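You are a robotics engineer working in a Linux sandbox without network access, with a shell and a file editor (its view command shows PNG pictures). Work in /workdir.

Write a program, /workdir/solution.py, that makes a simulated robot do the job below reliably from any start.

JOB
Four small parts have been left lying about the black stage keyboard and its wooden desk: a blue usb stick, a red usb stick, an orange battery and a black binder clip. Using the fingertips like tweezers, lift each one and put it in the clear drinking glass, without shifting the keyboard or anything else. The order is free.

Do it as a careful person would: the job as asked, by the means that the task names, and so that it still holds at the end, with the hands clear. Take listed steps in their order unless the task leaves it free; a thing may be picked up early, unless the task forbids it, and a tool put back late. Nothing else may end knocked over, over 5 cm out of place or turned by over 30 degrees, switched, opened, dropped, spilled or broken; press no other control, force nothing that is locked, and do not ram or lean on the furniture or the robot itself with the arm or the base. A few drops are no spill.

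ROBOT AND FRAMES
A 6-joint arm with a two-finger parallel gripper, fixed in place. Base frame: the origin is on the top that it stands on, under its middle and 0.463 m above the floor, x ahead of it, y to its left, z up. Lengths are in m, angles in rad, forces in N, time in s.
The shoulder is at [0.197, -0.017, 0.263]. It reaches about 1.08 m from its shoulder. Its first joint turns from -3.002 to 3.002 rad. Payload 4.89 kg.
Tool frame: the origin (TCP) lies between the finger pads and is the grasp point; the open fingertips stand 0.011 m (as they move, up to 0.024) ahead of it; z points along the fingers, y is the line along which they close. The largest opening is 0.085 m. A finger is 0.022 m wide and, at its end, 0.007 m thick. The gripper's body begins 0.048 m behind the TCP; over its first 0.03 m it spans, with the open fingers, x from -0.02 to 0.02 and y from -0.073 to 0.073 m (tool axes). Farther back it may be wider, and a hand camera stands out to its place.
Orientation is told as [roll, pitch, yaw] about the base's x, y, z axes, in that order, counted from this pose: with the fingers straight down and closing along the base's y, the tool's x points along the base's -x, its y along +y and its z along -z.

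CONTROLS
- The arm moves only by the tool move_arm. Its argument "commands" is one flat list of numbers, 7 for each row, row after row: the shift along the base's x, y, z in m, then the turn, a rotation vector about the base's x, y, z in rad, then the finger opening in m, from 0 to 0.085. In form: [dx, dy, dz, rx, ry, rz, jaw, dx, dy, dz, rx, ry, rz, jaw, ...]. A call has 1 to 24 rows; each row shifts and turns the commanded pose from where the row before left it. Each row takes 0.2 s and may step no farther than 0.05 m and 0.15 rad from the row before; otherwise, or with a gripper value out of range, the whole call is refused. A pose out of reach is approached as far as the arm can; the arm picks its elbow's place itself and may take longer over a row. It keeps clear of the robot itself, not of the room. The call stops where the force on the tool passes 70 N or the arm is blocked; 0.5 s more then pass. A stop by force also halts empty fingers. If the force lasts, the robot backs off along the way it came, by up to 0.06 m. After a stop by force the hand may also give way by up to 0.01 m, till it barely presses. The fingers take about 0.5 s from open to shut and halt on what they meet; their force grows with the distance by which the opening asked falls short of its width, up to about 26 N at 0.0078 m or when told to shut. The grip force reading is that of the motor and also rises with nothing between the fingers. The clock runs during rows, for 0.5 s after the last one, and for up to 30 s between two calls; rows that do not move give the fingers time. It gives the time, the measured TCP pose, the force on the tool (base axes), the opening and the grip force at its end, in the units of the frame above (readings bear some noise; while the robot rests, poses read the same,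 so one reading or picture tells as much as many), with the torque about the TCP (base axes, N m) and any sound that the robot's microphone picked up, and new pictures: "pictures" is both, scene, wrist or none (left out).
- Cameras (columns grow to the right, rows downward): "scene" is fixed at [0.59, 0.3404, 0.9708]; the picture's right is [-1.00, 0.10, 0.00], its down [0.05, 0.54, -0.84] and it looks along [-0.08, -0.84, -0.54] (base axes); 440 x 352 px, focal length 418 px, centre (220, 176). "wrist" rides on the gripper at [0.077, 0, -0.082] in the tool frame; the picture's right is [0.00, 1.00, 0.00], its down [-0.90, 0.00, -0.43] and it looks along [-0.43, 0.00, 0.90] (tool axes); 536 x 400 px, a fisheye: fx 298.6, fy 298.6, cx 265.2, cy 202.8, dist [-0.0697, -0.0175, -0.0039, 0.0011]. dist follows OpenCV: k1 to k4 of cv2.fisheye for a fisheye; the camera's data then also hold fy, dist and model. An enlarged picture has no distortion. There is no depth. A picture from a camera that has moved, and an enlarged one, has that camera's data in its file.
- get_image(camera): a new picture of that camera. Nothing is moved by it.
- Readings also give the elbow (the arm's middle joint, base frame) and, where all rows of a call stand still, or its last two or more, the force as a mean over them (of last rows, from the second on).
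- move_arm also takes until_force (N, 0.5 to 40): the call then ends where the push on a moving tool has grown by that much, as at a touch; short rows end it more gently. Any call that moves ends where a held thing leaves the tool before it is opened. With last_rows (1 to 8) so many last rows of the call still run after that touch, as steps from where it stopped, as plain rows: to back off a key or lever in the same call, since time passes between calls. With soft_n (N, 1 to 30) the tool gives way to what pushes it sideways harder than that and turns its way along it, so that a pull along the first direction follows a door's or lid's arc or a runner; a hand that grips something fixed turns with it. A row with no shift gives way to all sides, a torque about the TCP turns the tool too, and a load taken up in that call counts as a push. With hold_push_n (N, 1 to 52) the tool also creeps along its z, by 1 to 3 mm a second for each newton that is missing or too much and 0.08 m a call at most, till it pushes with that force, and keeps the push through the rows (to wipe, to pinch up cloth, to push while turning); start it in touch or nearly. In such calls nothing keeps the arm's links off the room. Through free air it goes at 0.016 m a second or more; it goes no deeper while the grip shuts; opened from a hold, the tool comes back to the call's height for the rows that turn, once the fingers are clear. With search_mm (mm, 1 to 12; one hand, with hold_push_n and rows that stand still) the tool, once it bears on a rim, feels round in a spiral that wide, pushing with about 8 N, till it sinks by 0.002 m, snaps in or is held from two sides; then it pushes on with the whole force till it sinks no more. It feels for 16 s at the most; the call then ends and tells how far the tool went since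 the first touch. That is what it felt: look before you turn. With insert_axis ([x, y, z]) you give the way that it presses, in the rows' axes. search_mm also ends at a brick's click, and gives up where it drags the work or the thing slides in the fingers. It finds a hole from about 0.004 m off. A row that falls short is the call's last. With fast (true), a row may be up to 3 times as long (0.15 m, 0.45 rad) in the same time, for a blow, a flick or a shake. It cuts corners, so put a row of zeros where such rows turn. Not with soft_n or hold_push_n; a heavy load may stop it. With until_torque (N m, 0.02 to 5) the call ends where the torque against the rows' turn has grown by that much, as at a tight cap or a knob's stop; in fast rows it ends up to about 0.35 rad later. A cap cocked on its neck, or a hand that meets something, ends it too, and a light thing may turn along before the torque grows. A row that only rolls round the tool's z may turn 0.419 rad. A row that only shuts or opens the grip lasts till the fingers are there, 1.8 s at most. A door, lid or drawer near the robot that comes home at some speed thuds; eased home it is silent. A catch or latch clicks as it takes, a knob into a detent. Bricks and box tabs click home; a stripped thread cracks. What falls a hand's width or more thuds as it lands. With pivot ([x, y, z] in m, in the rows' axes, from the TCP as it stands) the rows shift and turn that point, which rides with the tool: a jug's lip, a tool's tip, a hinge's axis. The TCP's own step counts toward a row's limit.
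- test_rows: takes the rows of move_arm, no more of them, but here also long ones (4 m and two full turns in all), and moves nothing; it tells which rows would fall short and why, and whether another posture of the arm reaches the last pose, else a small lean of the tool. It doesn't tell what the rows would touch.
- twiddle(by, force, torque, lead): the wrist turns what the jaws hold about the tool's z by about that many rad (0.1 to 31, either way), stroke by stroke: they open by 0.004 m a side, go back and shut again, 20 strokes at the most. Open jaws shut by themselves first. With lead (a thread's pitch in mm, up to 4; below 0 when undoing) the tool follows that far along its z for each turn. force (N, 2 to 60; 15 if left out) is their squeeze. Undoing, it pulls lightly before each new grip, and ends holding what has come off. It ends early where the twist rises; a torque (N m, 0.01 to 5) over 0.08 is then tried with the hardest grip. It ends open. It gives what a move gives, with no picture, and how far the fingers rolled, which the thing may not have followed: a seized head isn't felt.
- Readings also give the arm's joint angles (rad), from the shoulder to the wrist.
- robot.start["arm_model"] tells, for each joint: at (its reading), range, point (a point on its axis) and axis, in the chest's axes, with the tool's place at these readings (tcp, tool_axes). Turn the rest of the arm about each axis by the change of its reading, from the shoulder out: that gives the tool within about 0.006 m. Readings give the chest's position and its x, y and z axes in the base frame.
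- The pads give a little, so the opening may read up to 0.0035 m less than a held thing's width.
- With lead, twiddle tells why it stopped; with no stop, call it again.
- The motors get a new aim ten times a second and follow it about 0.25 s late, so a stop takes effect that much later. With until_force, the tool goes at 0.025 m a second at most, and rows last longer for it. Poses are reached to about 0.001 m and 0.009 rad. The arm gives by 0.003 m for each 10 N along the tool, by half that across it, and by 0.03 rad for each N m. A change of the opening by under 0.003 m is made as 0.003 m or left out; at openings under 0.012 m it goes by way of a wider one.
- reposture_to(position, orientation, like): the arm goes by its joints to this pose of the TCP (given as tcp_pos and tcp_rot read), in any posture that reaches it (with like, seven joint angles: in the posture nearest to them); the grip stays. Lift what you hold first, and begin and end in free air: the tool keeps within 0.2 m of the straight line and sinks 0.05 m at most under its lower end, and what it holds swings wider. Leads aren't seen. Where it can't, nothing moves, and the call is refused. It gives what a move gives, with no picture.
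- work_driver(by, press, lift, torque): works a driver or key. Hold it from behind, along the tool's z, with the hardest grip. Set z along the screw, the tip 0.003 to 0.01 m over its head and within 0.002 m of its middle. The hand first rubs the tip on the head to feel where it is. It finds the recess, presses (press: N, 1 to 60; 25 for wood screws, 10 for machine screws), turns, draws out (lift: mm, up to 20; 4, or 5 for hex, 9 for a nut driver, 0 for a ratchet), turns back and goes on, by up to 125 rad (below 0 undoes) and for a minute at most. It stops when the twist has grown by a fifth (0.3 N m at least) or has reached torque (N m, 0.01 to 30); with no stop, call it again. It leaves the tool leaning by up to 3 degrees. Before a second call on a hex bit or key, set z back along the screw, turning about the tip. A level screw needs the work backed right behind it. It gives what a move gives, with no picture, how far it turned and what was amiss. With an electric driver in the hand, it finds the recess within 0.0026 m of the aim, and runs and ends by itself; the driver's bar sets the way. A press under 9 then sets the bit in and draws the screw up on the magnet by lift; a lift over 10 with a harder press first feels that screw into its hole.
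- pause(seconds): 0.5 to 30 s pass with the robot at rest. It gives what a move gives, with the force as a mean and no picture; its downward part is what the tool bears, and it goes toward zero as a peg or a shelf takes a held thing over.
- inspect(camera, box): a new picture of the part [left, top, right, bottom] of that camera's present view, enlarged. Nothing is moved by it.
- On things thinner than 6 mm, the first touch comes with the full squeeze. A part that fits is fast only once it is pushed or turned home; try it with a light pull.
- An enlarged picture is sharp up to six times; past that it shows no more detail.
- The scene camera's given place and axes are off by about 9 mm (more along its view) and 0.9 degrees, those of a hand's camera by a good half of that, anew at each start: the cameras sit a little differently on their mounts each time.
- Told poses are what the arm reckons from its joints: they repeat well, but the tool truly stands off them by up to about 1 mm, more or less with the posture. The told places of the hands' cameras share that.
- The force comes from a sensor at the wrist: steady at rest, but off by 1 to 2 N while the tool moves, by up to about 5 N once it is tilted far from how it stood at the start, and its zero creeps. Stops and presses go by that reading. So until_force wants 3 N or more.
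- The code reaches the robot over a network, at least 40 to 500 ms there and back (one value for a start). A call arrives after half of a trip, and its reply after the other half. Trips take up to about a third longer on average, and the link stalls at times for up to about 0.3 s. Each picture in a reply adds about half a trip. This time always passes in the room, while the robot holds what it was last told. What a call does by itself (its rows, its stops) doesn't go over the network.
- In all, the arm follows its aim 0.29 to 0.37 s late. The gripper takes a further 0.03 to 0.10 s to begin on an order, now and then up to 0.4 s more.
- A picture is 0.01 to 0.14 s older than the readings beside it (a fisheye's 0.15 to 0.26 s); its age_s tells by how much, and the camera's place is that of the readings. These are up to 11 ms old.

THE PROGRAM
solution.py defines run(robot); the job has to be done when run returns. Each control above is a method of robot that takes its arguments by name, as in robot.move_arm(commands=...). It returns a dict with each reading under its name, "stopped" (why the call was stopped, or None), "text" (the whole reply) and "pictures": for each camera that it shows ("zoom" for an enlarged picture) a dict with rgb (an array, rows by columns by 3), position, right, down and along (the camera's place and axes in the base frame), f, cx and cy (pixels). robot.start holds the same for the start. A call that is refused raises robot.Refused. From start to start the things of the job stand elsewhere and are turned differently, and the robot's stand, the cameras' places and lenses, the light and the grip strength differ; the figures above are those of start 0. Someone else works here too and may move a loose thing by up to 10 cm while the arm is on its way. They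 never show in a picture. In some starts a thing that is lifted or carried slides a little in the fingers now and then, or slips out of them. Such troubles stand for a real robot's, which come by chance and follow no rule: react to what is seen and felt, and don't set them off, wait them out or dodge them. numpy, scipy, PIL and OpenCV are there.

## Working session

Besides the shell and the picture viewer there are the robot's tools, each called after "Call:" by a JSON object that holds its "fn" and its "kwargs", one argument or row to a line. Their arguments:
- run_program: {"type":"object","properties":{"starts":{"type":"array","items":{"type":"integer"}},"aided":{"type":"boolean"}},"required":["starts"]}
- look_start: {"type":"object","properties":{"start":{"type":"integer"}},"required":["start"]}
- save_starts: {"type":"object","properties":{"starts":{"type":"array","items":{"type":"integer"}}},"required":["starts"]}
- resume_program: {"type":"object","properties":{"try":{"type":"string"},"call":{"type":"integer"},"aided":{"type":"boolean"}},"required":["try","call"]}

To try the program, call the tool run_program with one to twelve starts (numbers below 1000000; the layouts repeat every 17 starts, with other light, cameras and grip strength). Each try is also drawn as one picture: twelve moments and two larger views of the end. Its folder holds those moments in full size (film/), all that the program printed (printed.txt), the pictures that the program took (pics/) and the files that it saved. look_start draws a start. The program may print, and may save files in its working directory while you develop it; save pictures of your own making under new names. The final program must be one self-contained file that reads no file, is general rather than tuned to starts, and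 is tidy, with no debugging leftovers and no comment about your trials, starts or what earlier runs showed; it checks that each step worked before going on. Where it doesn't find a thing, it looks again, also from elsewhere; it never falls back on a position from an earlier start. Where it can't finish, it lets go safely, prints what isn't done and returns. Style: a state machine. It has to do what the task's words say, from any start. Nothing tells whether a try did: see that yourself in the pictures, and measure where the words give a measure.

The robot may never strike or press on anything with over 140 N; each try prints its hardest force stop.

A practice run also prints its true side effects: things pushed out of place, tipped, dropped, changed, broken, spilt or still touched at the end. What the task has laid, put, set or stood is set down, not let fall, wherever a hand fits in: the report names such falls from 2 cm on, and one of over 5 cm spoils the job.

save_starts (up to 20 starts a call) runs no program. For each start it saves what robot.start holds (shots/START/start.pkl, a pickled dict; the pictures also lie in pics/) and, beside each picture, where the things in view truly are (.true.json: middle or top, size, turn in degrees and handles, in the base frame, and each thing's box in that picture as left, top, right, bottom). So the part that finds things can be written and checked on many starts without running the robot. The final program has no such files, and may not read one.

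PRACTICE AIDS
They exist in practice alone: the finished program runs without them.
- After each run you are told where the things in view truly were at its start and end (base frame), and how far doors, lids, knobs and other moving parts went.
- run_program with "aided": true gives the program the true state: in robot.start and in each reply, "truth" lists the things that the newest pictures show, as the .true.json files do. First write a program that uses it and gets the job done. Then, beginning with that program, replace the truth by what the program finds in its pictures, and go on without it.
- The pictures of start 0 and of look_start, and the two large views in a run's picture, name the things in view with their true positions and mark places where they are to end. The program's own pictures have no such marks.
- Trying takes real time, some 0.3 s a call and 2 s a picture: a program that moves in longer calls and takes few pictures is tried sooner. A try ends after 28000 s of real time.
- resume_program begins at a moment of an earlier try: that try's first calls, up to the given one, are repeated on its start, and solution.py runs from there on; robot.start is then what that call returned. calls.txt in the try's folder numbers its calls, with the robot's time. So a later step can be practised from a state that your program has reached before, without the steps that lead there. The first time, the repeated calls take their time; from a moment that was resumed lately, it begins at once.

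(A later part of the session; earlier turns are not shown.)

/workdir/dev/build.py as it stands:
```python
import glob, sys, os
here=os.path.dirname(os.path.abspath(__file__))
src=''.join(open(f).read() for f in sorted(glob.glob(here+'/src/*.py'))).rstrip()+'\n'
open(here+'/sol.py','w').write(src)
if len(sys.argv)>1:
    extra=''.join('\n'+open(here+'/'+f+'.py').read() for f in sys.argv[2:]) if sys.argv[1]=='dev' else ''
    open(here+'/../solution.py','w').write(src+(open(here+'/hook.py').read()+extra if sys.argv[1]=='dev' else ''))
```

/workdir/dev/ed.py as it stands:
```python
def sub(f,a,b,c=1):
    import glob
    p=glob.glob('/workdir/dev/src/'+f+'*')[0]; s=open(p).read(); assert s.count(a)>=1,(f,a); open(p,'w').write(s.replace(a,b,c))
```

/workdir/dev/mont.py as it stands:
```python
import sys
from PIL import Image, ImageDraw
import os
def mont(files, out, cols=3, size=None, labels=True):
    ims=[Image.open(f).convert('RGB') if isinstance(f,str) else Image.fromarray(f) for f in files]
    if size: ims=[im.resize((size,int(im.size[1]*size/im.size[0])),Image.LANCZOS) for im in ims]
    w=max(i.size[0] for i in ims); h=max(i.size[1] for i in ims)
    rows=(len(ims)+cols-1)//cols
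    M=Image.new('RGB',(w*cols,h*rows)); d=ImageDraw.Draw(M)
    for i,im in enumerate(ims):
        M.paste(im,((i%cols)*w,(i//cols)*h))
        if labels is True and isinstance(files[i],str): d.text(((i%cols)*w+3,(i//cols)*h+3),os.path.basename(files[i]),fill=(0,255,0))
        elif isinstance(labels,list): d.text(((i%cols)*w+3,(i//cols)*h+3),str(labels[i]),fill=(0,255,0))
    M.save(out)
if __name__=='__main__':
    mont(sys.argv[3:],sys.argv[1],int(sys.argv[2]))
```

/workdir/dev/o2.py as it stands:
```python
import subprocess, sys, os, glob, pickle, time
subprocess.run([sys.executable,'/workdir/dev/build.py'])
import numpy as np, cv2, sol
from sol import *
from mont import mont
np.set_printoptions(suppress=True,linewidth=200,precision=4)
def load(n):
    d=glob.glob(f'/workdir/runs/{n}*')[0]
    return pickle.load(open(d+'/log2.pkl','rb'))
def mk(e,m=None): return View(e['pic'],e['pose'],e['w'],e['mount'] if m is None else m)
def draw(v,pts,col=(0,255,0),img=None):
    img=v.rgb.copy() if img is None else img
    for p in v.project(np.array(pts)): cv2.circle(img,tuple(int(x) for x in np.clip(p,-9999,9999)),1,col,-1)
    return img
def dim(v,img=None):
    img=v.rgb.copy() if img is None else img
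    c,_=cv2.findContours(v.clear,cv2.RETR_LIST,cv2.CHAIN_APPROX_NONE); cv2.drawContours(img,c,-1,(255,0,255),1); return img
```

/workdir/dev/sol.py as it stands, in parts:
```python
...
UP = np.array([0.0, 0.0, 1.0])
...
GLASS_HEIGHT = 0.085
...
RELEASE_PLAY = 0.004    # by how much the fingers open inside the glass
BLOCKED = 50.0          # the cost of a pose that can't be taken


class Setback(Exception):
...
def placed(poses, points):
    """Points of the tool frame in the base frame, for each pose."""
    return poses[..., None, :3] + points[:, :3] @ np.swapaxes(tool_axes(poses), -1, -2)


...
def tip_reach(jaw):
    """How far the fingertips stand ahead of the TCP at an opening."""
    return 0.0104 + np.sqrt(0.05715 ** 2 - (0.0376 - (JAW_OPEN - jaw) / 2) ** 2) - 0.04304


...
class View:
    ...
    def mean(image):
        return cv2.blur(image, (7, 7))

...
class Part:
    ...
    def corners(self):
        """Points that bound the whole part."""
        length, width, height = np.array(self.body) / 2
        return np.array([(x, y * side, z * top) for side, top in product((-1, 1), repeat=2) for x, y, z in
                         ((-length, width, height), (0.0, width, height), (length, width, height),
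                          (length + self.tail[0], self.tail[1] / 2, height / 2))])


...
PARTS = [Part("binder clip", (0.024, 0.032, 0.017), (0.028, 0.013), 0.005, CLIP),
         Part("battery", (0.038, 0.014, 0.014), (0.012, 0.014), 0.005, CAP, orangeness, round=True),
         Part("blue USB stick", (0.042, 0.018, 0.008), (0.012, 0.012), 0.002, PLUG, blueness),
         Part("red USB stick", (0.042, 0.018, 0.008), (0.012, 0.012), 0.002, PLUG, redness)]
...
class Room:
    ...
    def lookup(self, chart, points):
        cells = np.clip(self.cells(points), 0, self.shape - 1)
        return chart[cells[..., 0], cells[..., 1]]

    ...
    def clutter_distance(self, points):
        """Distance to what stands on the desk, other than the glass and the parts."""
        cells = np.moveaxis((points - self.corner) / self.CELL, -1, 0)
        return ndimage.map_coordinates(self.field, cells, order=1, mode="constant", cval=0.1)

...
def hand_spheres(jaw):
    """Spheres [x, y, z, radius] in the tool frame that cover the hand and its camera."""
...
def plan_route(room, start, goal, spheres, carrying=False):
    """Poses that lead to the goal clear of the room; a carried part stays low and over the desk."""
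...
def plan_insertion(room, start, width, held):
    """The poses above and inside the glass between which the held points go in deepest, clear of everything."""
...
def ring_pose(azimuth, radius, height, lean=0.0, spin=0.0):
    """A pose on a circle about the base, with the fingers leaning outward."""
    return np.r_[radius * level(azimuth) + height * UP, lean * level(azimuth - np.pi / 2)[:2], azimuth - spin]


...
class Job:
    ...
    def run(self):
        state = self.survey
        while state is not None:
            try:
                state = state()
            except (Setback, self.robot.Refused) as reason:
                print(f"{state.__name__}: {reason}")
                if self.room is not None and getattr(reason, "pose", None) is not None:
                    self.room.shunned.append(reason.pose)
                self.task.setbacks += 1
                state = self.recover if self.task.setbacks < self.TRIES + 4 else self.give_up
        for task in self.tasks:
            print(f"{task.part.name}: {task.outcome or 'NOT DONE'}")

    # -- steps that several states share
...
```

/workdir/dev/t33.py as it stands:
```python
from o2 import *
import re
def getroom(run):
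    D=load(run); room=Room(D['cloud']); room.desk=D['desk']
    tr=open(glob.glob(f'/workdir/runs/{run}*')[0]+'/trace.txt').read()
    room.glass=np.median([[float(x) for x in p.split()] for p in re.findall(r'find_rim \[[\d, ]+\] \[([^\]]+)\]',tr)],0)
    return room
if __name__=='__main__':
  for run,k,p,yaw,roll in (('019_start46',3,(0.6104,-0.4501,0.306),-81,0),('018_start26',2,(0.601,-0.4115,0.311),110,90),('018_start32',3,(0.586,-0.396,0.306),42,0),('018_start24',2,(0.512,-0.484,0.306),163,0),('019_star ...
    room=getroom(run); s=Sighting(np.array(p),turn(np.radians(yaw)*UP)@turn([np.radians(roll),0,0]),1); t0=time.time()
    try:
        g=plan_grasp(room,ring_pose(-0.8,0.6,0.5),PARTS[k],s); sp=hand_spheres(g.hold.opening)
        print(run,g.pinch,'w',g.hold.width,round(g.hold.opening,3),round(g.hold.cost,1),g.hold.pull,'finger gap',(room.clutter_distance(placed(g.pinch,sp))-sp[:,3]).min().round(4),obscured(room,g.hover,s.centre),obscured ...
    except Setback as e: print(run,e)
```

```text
truly, parts that move: channel seven treble knob turns from 0 (shut) to 270 (open) degrees: 135 at the start, 135 to 135 on the way, 135 at the end; channel seven bass knob turns from 0 (shut) to 270 (open) degrees: 195 at the start, 195 to 195 on the way, 195 at the end; channel six treble knob turns from 0 (shut) to 270 (open) degrees: 165 at the start, 165 to 165 on the way, 165 at the end; channel seven pan knob turns from 0 (shut) to 270 (open) degrees: 135 at the start, 135 to 135 on the way, 135 at the end; channel six bass knob turns from 0 (shut) to 270 (open) degrees: 225 at the start, 225 to 225 on the way, 225 at the end; channel five treble knob turns from 0 (shut) to 270 (open) degrees: 195 at the start, 195 to 195 on the way, 195 at the end; controller play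 button slides from 0 (shut) to 2 (open) mm: -0 at the start, -0 to -0 on the way, -0 at the end; channel seven fader slides from 0 (shut) to 60 (open) mm: 60 at the start, 60 to 60 on the way, 60 at the end
binder clip: in the glass
battery: in the glass
blue USB stick: in the glass
red USB stick: in the glass

start 87: the program ran to its end; ended at 336 s after 162 calls; force stops 0; side effects: none; picture: runs/026_start87/film.png
truly, at the start (base frame, m): usb stick middle [0.673, -0.275, 0.419], turned 135.0 degrees; drinking glass middle [0.528, -0.385, 0.345], turned 15.0 degrees; usb stick middle [0.79, -0.194, 0.401], turned 131.0 degrees; rechargeable battery middle [0.438, -0.651, 0.309], turned 135.0 degrees; binder clip middle [0.349, -0.469, 0.31], turned 137.0 degrees; keyboard power switch middle [0.605, -0.293, 0.424], turned to 11.0 degrees (shut -11.0, open 11.0); white master button middle [0.592, -0.473, 0.552], slid to -0.0 (shut 0.0, open 0.002); channel seven bass knob middle [0.638, -0.477, 0.552], turned to 195.0 degrees (shut 0.0, open 270.0); channel seven treble knob middle [0.617, -0.496, 0.559], turned to 135.0 degrees (shut 0.0, open 270.0); channel seven pan knob middle [0.658, -0.458, 0.544], turned to 135.0 degrees (shut 0.0, open 270.0); channel seven fader middle [0.676, -0.442, 0.536], slid to 0.06 (shut 0.0, open 0.06)
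truly, at the end (base frame, m): usb stick middle [0.522, -0.375, 0.322], turned -118.0 degrees; drinking glass middle [0.528, -0.385, 0.345], turned 15.0 degrees; usb stick middle [0.517, -0.38, 0.33], turned -100.0 degrees; rechargeable battery middle [0.526, -0.401, 0.325], turned -176.0 degrees; binder clip middle [0.526, -0.387, 0.318], turned 93.0 degrees; white master button middle [0.592, -0.473, 0.552], slid to -0.0 (shut 0.0, open 0.002); keyboard power switch middle [0.605, -0.293, 0.424], turned to 11.0 degrees (shut -11.0, open 11.0); channel seven treble knob middle [0.617, -0.496, 0.559], turned to 135.0 degrees (shut 0.0, open 270.0); channel seven bass knob middle [0.638, -0.477, 0.552], turned to 195.0 degrees (shut 0.0, open 270.0); channel seven pan knob middle [0.658, -0.458, 0.544], turned to 135.0 degrees (shut 0.0, open 270.0); channel seven fader middle [0.676, -0.442, 0.536], slid to 0.06 (shut 0.0, open 0.06); channel six treble knob middle [0.636, -0.516, 0.559], turned to 165.0 degrees (shut 0.0, open 270.0); channel six bass knob middle [0.656, -0.497, 0.552], turned to 225.0 degrees (shut 0.0, open 270.0); channel six pan knob middle [0.677, -0.478, 0.544], turned to 135.0 degrees (shut 0.0, open 270.0); channel six fader middle [0.694, -0.462, 0.536], slid to 0.06 (shut 0.0, open 0.06); channel five treble knob middle [0.654, -0.536, 0.559], turned to 195.0 degrees (shut 0.0, open 270.0)
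truly, parts that move: keyboard power switch turns from -11 (shut) to 11 (open) degrees: 11 at the start, 11 to 11 on the way, 11 at the end; white master button slides from 0 (shut) to 2 (open) mm: -0 at the start, -0 to -0 on the way, -0 at the end; channel seven bass knob turns from 0 (shut) to 270 (open) degrees: 195 at the start, 195 to 195 on the way, 195 at the end; channel seven treble knob turns from 0 (shut) to 270 (open) degrees: 135 at the start, 135 to 135 on the way, 135 at the end; channel seven pan knob turns from 0 (shut) to 270 (open) degrees: 135 at the start, 135 to 135 on the way, 135 at the end; channel seven fader slides from 0 (shut) to 60 (open) mm: 60 at the start, 60 to 60 on the way, 60 at the end; channel six pan knob turns from 0 (shut) to 270 (open) degrees: 135 at the start, 135 to 135 on the way, 135 at the end; channel six fader slides from 0 (shut) to 60 (open) mm: 60 at the start, 60 to 60 on the way, 60 at the end
approach: the binder clip has been moved
binder clip: in the glass
battery: in the glass
blue USB stick: in the glass
red USB stick: in the glass

start 88: the program ran to its end; ended at 329 s after 142 calls; force stops 0; side effects: none; picture: runs/026_start88/film.png
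truly, at the start (base frame, m): usb stick middle [0.637, -0.31, 0.419], turned 135.0 degrees; drinking glass middle [0.419, -0.426, 0.345], turned -141.0 degrees; usb stick middle [0.754, -0.229, 0.401], turned 131.0 degrees; rechargeable battery middle [0.403, -0.686, 0.309], turned 135.0 degrees; binder clip middle [0.287, -0.569, 0.31], turned -152.0 degrees; keyboard power switch middle [0.57, -0.328, 0.424], turned to 11.0 degrees (shut -11.0, open 11.0); highest c key middle [0.691, -0.229, 0.384], turned to -0.0 degrees (shut 0.0, open 2.0); very high b key middle [0.713, -0.237, 0.384], turned to -0.0 degrees (shut 0.0, open 2.0); very high a sharp key middle [0.696, -0.27, 0.396], turned to -0.0 degrees (shut 0.0, open 3.0); very high a key middle [0.731, -0.255, 0.384], turned to -0.0 degrees (shut 0.0, open 2.0); very high g sharp key middle [0.715, -0.289, 0.396], turned to -0.0 degrees (shut 0.0, open 3.0); very high g key middle [0.748, -0.273, 0.384], turned to -0.0 degrees (shut 0.0, open 2.0); very high f sharp key middle [0.734, -0.307, 0.396], turned to -0.0 degrees (shut 0.0, open 3.0)
truly, at the end (base frame, m): usb stick middle [0.414, -0.438, 0.325], turned 121.0 degrees; drinking glass middle [0.419, -0.426, 0.345], turned -141.0 degrees; usb stick middle [0.43, -0.42, 0.339], turned 130.0 degrees; rechargeable battery middle [0.429, -0.435, 0.322], turned -119.0 degrees; binder clip middle [0.422, -0.422, 0.318], turned -145.0 degrees; white master button middle [0.557, -0.509, 0.552], slid to -0.0 (shut 0.0, open 0.002); channel seven treble knob middle [0.582, -0.531, 0.559], turned to 135.0 degrees (shut 0.0, open 270.0); channel seven bass knob middle [0.602, -0.512, 0.552], turned to 195.0 degrees (shut 0.0, open 270.0); keyboard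 power switch middle [0.57, -0.328, 0.424], turned to 11.0 degrees (shut -11.0, open 11.0); controller play button middle [0.629, -0.442, 0.526], slid to -0.0 (shut 0.0, open 0.002); channel seven pan knob middle [0.623, -0.493, 0.544], turned to 135.0 degrees (shut 0.0, open 270.0); controller stop button middle [0.644, -0.428, 0.52], slid to -0.0 (shut 0.0, open 0.002); channel six treble knob middle [0.6, -0.551, 0.559], turned to 165.0 degrees (shut 0.0, open 270.0); channel seven fader middle [0.64, -0.477, 0.536], slid to 0.06 (shut 0.0, open 0.06); channel six bass knob middle [0.621, -0.532, 0.552], turned to 225.0 degrees (shut 0.0, open 270.0); controller record button middle [0.659, -0.414, 0.515], slid to -0.0 (shut 0.0, open 0.002)
truly, parts that move: keyboard power switch turns from -11 (shut) to 11 (open) degrees: 11 at the start, 11 to 11 on the way, 11 at the end; highest c key turns from 0 (shut) to 2 (open) degrees: -0 at the start, -0 to -0 on the way, -0 at the end; very high b key turns from 0 (shut) to 2 (open) degrees: -0 at the start, -0 to -0 on the way, -0 at the end; very high a sharp key turns from 0 (shut) to 3 (open) degrees: -0 at the start, -0 to -0 on the way, -0 at the end; very high a key turns from 0 (shut) to 2 (open) degrees: -0 at the start, -0 to -0 on the way, -0 at the end; very high g sharp key turns from 0 (shut) to 3 (open) degrees: -0 at the start, -0 to -0 on the way, -0 at the end; very high g key turns from 0 (shut) to 2 (open) degrees: -0 at the start, -0 to -0 on the way, -0 at the end; very high f sharp key turns from 0 (shut) to 3 (open) degrees: -0 at the start, -0 to -0 on the way, -0 at the end
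binder clip: in the glass
battery: in the glass
blue USB stick: in the glass
red USB stick: in the glass

start 89: the program ran to its end; ended at 308 s after 146 calls; force stops 0; side effects: none; picture: runs/026_start89/film.png
truly, at the start (base frame, m): usb stick middle [0.673, -0.275, 0.419], turned 135.0 degrees; drinking glass middle [0.504, -0.347, 0.345], turned 132.0 degrees; usb stick middle [0.79, -0.194, 0.401], turned 131.0 degrees; rechargeable battery middle [0.438, -0.651, 0.309], turned 135.0 degrees; binder clip middle [0.353, -0.489, 0.31], turned 135.0 degrees; keyboard power switch middle [0.605, -0.293, 0.424], turned to 11.0 degrees (shut -11.0, open 11.0); controller play button middle [0.665, -0.407, 0.526], slid to -0.0 (shut 0.0, open 0.002); controller stop button middle [0.68, -0.393, 0.52], slid to -0.0 (shut 0.0, open 0.002); white master button middle [0.592, -0.473, 0.552], slid to -0.0 (shut 0.0, open 0.002); controller record button middle [0.694, -0.379, 0.515], slid to -0.0 (shut 0.0, open 0.002); highest c key middle [0.727, -0.194, 0.384], turned to -0.0 degrees (shut 0.0, open 2.0); very high a sharp key middle [0.731, -0.235, 0.396], turned to -0.0 degrees (shut 0.0, open 3.0); channel seven pan knob middle [0.658, -0.458, 0.544], turned to 135.0 degrees (shut 0.0, open 270.0); channel seven fader middle [0.676, -0.442, 0.536], slid to 0.06 (shut 0.0, open 0.06); channel seven bass knob middle [0.638, -0.477, 0.552], turned to 195.0 degrees (shut 0.0, open 270.0); channel seven treble knob middle [0.617, -0.496, 0.559], turned to 135.0 degrees (shut 0.0, open 270.0)
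truly, at the end (base frame, m): usb stick middle [0.497, -0.349, 0.33], turned 137.0 degrees; drinking glass middle [0.504, -0.347, 0.345], turned 132.0 degrees; usb stick middle [0.506, -0.336, 0.335], turned 132.0 degrees; rechargeable battery middle [0.492, -0.36, 0.322], turned 140.0 degrees; binder clip middle [0.507, -0.348, 0.318], turned 131.0 degrees; white master button middle [0.592, -0.473, 0.552], slid to -0.0 (shut 0.0, open 0.002); keyboard power switch middle [0.605, -0.293, 0.424], turned to 11.0 degrees (shut -11.0, open 11.0); controller play button middle [0.665, -0.407, 0.526], slid to -0.0 (shut 0.0, open 0.002); channel seven treble knob middle [0.617, -0.496, 0.559], turned to 135.0 degrees (shut 0.0, open 270.0); channel seven bass knob middle [0.638, -0.477, 0.552], turned to 195.0 degrees (shut 0.0, open 270.0); controller stop button middle [0.68, -0.393, 0.52], slid to -0.0 (shut 0.0, open 0.002); channel seven pan knob middle [0.658, -0.458, 0.544], turned to 135.0 degrees (shut 0.0, open 270.0); controller record button middle [0.694, -0.379, 0.515], slid to -0.0 (shut 0.0, open 0.002); channel seven fader middle [0.676, -0.442, 0.536], slid to 0.06 (shut 0.0, open 0.06); channel six treble knob middle [0.636, -0.516, 0.559], turned to 165.0 degrees (shut 0.0, open 270.0); channel six bass knob middle [0.656, -0.497, 0.552], turned to 225.0 degrees (shut 0.0, open 270.0)
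truly, parts that move: keyboard power switch turns from -11 (shut) to 11 (open) degrees: 11 at the start, 11 to 11 on the way, 11 at the end; controller play button slides from 0 (shut) to 2 (open) mm: -0 at the start, -0 to -0 on the way, -0 at the end; controller stop button slides from 0 (shut) to 2 (open) mm: -0 at the start, -0 to -0 on the way, -0 at the end; white master button slides from 0 (shut) to 2 (open) mm: -0 at the start, -0 to -0 on the way, -0 at the end; controller record button slides from 0 (shut) to 2 (open) mm: -0 at the start, -0 to -0 on the way, -0 at the end; highest c key turns from 0 (shut) to 2 (open) degrees: -0 at the start, -0 to -0 on the way, -0 at the end; very high a sharp key turns from 0 (shut) to 3 (open) degrees: -0 at the start, -0 to -0 on the way, -0 at the end; channel seven pan knob turns from 0 (shut) to 270 (open) degrees: 135 at the start, 135 to 135 on the way, 135 at the end
binder clip: in the glass
battery: in the glass
blue USB stick: in the glass
red USB stick: in the glass

start 90: the program ran to its end; ended at 301 s after 144 calls; force stops 0; side effects: none; picture: runs/026_start90/film.png
truly, at the start (base frame, m): usb stick middle [0.673, -0.346, 0.419], turned 135.0 degrees; drinking glass middle [0.489, -0.473, 0.345], turned -143.0 degrees; usb stick middle [0.79, -0.264, 0.401], turned 131.0 degrees; rechargeable battery middle [0.438, -0.721, 0.309], turned 135.0 degrees; binder clip middle [0.322, -0.62, 0.31], turned 103.0 degrees
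truly, at the end (base frame, m): usb stick middle [0.475, -0.461, 0.321], turned -42.0 degrees; drinking glass middle [0.488, -0.473, 0.345], turned -143.0 degrees; usb stick middle [0.493, -0.476, 0.334], turned 130.0 degrees; rechargeable battery middle [0.487, -0.489, 0.317], turned -180.0 degrees; binder clip middle [0.484, -0.464, 0.318], turned 94.0 degrees; keyboard power switch middle [0.605, -0.363, 0.424], turned to 11.0 degrees (shut -11.0, open 11.0); channel seven treble knob middle [0.617, -0.566, 0.559], turned to 135.0 degrees (shut 0.0, open 270.0); controller stop button middle [0.68, -0.463, 0.52], slid to -0.0 (shut 0.0, open 0.002); channel seven fader middle [0.676, -0.512, 0.536], slid to 0.06 (shut 0.0, open 0.06); controller record button middle [0.694, -0.45, 0.515], slid to -0.0 (shut 0.0, open 0.002); channel six treble knob middle [0.636, -0.587, 0.559], turned to 165.0 degrees (shut 0.0, open 270.0); channel six bass knob middle [0.656, -0.568, 0.552], turned to 225.0 degrees (shut 0.0, open 270.0); channel six pan knob middle [0.677, -0.549, 0.544], turned to 135.0 degrees (shut 0.0, open 270.0); channel six fader middle [0.694, -0.532, 0.536], slid to 0.06 (shut 0.0, open 0.06); channel five treble knob middle [0.654, -0.607, 0.559], turned to 195.0 degrees (shut 0.0, open 270.0); channel five bass knob middle [0.675, -0.588, 0.552], turned to 135.0 degrees (shut 0.0, open 270.0)
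truly, parts that move: highest c key turns from 0 (shut) to 2 (open) degrees: -0 at the start, -0 to -0 on the way, -0 at the end; keyboard power switch turns from -11 (shut) to 11 (open) degrees: 11 at the start, 11 to 11 on the way, 11 at the end; very high b key turns from 0 (shut) to 2 (open) degrees: -0 at the start, -0 to -0 on the way, -0 at the end; very high a sharp key turns from 0 (shut) to 3 (open) degrees: -0 at the start, -0 to -0 on the way, -0 at the end; white master button slides from 0 (shut) to 2 (open) mm: -0 at the start, -0 to -0 on the way, -0 at the end; channel seven treble knob turns from 0 (shut) to 270 (open) degrees: 135 at the start, 135 to 135 on the way, 135 at the end; channel seven bass knob turns from 0 (shut) to 270 (open) degrees: 195 at the start, 195 to 195 on the way, 195 at the end; channel six treble knob turns from 0 (shut) to 270 (open) degrees: 165 at the start, 165 to 165 on the way, 165 at the end
binder clip: in the glass
battery: in the glass
blue USB stick: in the glass
red USB stick: in the glass

start 91: the program ran to its end; ended at 283 s after 145 calls; force stops 0; side effects: none; picture: runs/026_start91/film.png
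truly, at the start (base frame, m): usb stick middle [0.673, -0.275, 0.419], turned 135.0 degrees; drinking glass middle [0.514, -0.405, 0.345], turned -27.0 degrees; usb stick middle [0.79, -0.194, 0.401], turned 131.0 degrees; rechargeable battery middle [0.438, -0.651, 0.309], turned 135.0 degrees; binder clip middle [0.353, -0.514, 0.31], turned 134.0 degrees; channel seven treble knob middle [0.617, -0.496, 0.559], turned to 135.0 degrees (shut 0.0, open 270.0); keyboard power switch middle [0.605, -0.293, 0.424], turned to 11.0 degrees (shut -11.0, open 11.0); channel six treble knob middle [0.636, -0.516, 0.559], turned to 165.0 degrees (shut 0.0, open 270.0); channel five treble knob middle [0.654, -0.536, 0.559], turned to 195.0 degrees (shut 0.0, open 270.0)
truly, at the end (base frame, m): usb stick middle [0.52, -0.404, 0.334], turned 93.0 degrees; drinking glass middle [0.514, -0.405, 0.345], turned -27.0 degrees; usb stick middle [0.514, -0.39, 0.336], turned -178.0 degrees; rechargeable battery middle [0.503, -0.412, 0.323], turned -38.0 degrees; binder clip middle [0.516, -0.407, 0.318], turned 129.0 degrees; white master button middle [0.592, -0.473, 0.552], slid to -0.0 (shut 0.0, open 0.002); channel seven treble knob middle [0.617, -0.496, 0.559], turned to 135.0 degrees (shut 0.0, open 270.0); keyboard power switch middle [0.605, -0.293, 0.424], turned to 11.0 degrees (shut -11.0, open 11.0); controller stop button middle [0.68, -0.393, 0.52], slid to -0.0 (shut 0.0, open 0.002); channel six treble knob middle [0.636, -0.516, 0.559], turned to 165.0 degrees (shut 0.0, open 270.0); channel five treble knob middle [0.654, -0.536, 0.559], turned to 195.0 degrees (shut 0.0, open 270.0); channel four treble knob middle [0.673, -0.556, 0.559], turned to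 225.0 degrees (shut 0.0, open 270.0); fader controller middle [0.722, -0.49, 0.519], turned 133.0 degrees; fader controller stand middle [0.664, -0.56, 0.421], turned 135.0 degrees; channel three treble knob middle [0.692, -0.576, 0.559], turned to 135.0 degrees (shut 0.0, open 270.0); channel five mute button middle [0.775, -0.425, 0.507], slid to -0.0 (shut 0.0, open 0.002)
truly, parts that move: channel seven treble knob turns from 0 (shut) to 270 (open) degrees: 135 at the start, 135 to 135 on the way, 135 at the end; keyboard power switch turns from -11 (shut) to 11 (open) degrees: 11 at the start, 11 to 11 on the way, 11 at the end; channel six treble knob turns from 0 (shut) to 270 (open) degrees: 165 at the start, 165 to 165 on the way, 165 at the end; channel five treble knob turns from 0 (shut) to 270 (open) degrees: 195 at the start, 195 to 195 on the way, 195 at the end; channel four treble knob turns from 0 (shut) to 270 (open) degrees: 225 at the start, 225 to 225 on the way, 225 at the end; channel three treble knob turns from 0 (shut) to 270 (open) degrees: 135 at the start, 135 to 135 on the way, 135 at the end; white master button slides from 0 (shut) to 2 (open) mm: -0 at the start, -0 to -0 on the way, -0 at the end; channel seven bass knob turns from 0 (shut) to 270 (open) degrees: 195 at the start, 195 to 195 on the way, 195 at the end
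binder clip: in the glass
battery: in the glass
blue USB stick: in the glass
red USB stick: in the glass
```

```bash
cd /workdir/dev; cat inject.py; python story.py 026 | grep -v "^   ...: P([^)]*) OK *$" | grep -v "^026_start.. $"; python - <<'E'
import glob,re,numpy as np
E=[]
for f in sorted(glob.glob('/workdir/runs/02[1-6]*/trace.txt')+glob.glob('/workdir/runs/019*/trace.txt')):
    t=open(f).read()
    if '024_start70' in f or '== gauge' not in t: continue
    s=t.split('== gauge')[1].split('==')[0]
    m=re.findall(r'feel False err mm \[([^\]]+)\]',s)
    if m: E.append(float(m[-1].split()[2])-7)
print(len(E),np.percentile(E,(0,5,50,95,100)))
E
```

```text
# ---- dev: drop parts at random during the carry
_rng=[None]; _dropped={}
_ga=_Rob.__getattr__
def _ga2(s,n):
    f=_ga(s,n)
    if n!='move_arm': return f
    def g(**k):
        j=_J[0]
        if _rng[0] is None: _rng[0]=np.random.default_rng(int(abs(s.start['pictures']['scene']['position'][0])*1e6)+_SEED)
        rows=np.reshape(k['commands'],(-1,7))
        if _S[0].startswith('carry') and j.arm.held is not None and len(rows)>6 and _dropped.get(j.part,0)<_DROPS[j.part.name[:3]]:
            _dropped[j.part]=_dropped.get(j.part,0)+1
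            at=_rng[0].integers(1,len(rows)-2); rows=rows[:at+2].copy(); rows[at:,6]=j.arm.width+0.01
            f(commands=rows.ravel().tolist()); rep=f(commands=[0.0]*28); _say('   INJECT drop at',rep['tcp_pos'])
            return dict(rep,stopped='injected')
        return f(**k)
    return g
_Rob.__getattr__=_ga2
_SEED=1; _DROPS=dict(bin=1,bat=3,blu=3,red=3)
   RED: P(0.79,-0.20,0.42 l0.0) <SLIP c137> s1 OK
   BIN: P(0.36,-0.53,0.32 l0.0) <has been moved c55> s1 s1 P(0.28,-0.54,0.32 l0.0) OK 
   BIN: P(0.35,-0.46,0.33 l0.0) <has been moved c55> s1 s1 P(0.32,-0.55,0.33 l0.0) OK 
53 [-1.6  -0.7   0.    1.14  1.4 ]
```

```bash
cd /workdir/dev; python - <<'E'
from ed import sub
sub('e', """            except (Setback, self.robot.Refused) as reason:
                print(f"{state.__name__}: {reason}")
                if self.room is not None and getattr(reason, "pose", None) is not None:
                    self.room.shunned.append(reason.pose)
                self.task.setbacks += 1
                state = self.recover if self.task.setbacks < self.TRIES + 4 else self.give_up
        for task in self.tasks:
            print(f"{task.part.name}: {task.outcome or 'NOT DONE'}")
""", """            except (Setback, self.robot.Refused, *SENSELESS) as reason:
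                print(f"{state.__name__}: {reason}")
                state = None if state == self.give_up else self.after_setback(getattr(reason, "pose", None))
        for task in self.tasks:
            print(f"{task.part.name}: {task.outcome or 'NOT DONE'}")

    def after_setback(self, pose):
        if self.room is not None and pose is not None:
            self.room.shunned.append(pose)
        self.task.setbacks += 1
        return self.recover if self.task.setbacks < self.TRIES + 4 else self.give_up
""")
sub('a', """BLOCKED = 50.0          # the cost of a pose that can't be taken
""", """BLOCKED = 50.0          # the cost of a pose that can't be taken
SENSELESS = (ValueError, IndexError, ArithmeticError, cv2.error)    # raised by fits to pictures that show too little
""")
E
cat > t43.py <<'E'
from o2 import *
from t33 import getroom
from multiprocessing import Pool
run=sys.argv[1]
room=getroom(run)
part=PARTS[int(sys.argv[2])]
c=part.corners(); w=part.body[1]
held=np.c_[-(c[:,0]-part.pinch),c[:,1],tip_reach(w)+0.0007-part.body[2]/2-c[:,2]]
U=np.arange(-0.2,0.2,0.015); V=np.arange(0.53,0.80,0.015)
def one(uv):
    u,v=uv; p=np.array([(u+v)/2**.5,(u-v)/2**.5,room.desk+GLASS_HEIGHT])
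    if room.lookup(room.inland,p)<0.025: return ' '
    if min(room.clutter_distance(p[None]-h*UP)[0] for h in (0,0.03,0.06))<0.04: return '#'
    room.glass=p
    try:
        a,i=plan_insertion(room,ring_pose(-0.9,0.6,0.45),w,held)
    except Setback: return 'X'
    try: plan_route(room,ring_pose(-0.95,0.58,0.45),a,np.r_[hand_spheres(w),np.c_[held,np.zeros(len(held))]])
    except Setback: return 'R'
    m=placed(i,held)[:,2].mean()-p[2]
    return 'S' if m>-0.012 else str(int(np.hypot(*i[3:5])*10))
with Pool(2) as P: R=P.map(one,[(u,v) for v in V for u in U])
R=np.array(R).reshape(len(V),len(U))
print('u from',U[0])
for v,r in zip(V,R): print(f'{v:.3f}',' '.join(r))
E
time python t43.py 026_start85 2
```

```text
u from -0.2
0.530                                                      
0.545                                                      
0.560                                                      
0.575     0                                                
0.590     0 0 0 0 0 0 0 0 0 0 0 0 0 0                      
0.605     0 0 0 0 0 0 0 0 0 0 0 0 0 0 0 0 0 0 0 1   #      
0.620     0 0 0 0 0 0 0 0 0 0 0 0 0 0 0 0 0 0 0 1 1 # # # #
0.635     0 0 0 0 0 0 0 0 0 0 0 0 0 0 0 0 0 0 0 0 1 # # # #
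0.650     0 0 0 0 0 0 0 0 0 0 0 0 0 0 0 1 1 1 1 1 1 # # # #
0.665     0 0 0 0 0 0 0 0 0 0 0 0 0 1 1 2 2 2 2 2 3 # # # #
0.680       0 0 0 0 0 0 0 0 0 0 0 1 1 2 2 2 3 3 2 3 # # # #
0.695       0 0 0 0 0 0 0 0 0 0 1 1 2 3 3 3 4 4 4 4 # # # #
0.710       0 0 0 0 0 0 0 0 0 0 1 2 2 3 4 4 6 6 6 # # # # #
0.725       0 0 0 0 0 0 0 0 0 1 1 2 3 4 4 6 6 # # # # # # #
0.740       0 0 0 0 0 0 0 0 0 1 2 2 3 4 6 S # # # # # # # #
0.755     0 0 0 0 0 0 0 0 0 0 1 2 3 4 4 6 # # # # # # # #  
0.770     0 0 0 0 0 0 0 0 0 0 1 2 3 4 6 # # # # # # # #    
0.785     0 0 0 # # # # 0 0 0 1 2 3 4 # # # # # # # # #    
0.800     0 0 # # # # # # # # # # # # # # # # # # # # #    
real	1m7.087s
user	2m8.425s
sys	0m0.471s
```

```bash
cd /workdir/dev; sed -i 's/_SEED=1; _DROPS=.*/_SEED=2; _DROPS=dict(bin=2,bat=2,blu=2,red=2)/' inject.py; python build.py dev inject
```

```text
(no output)
```

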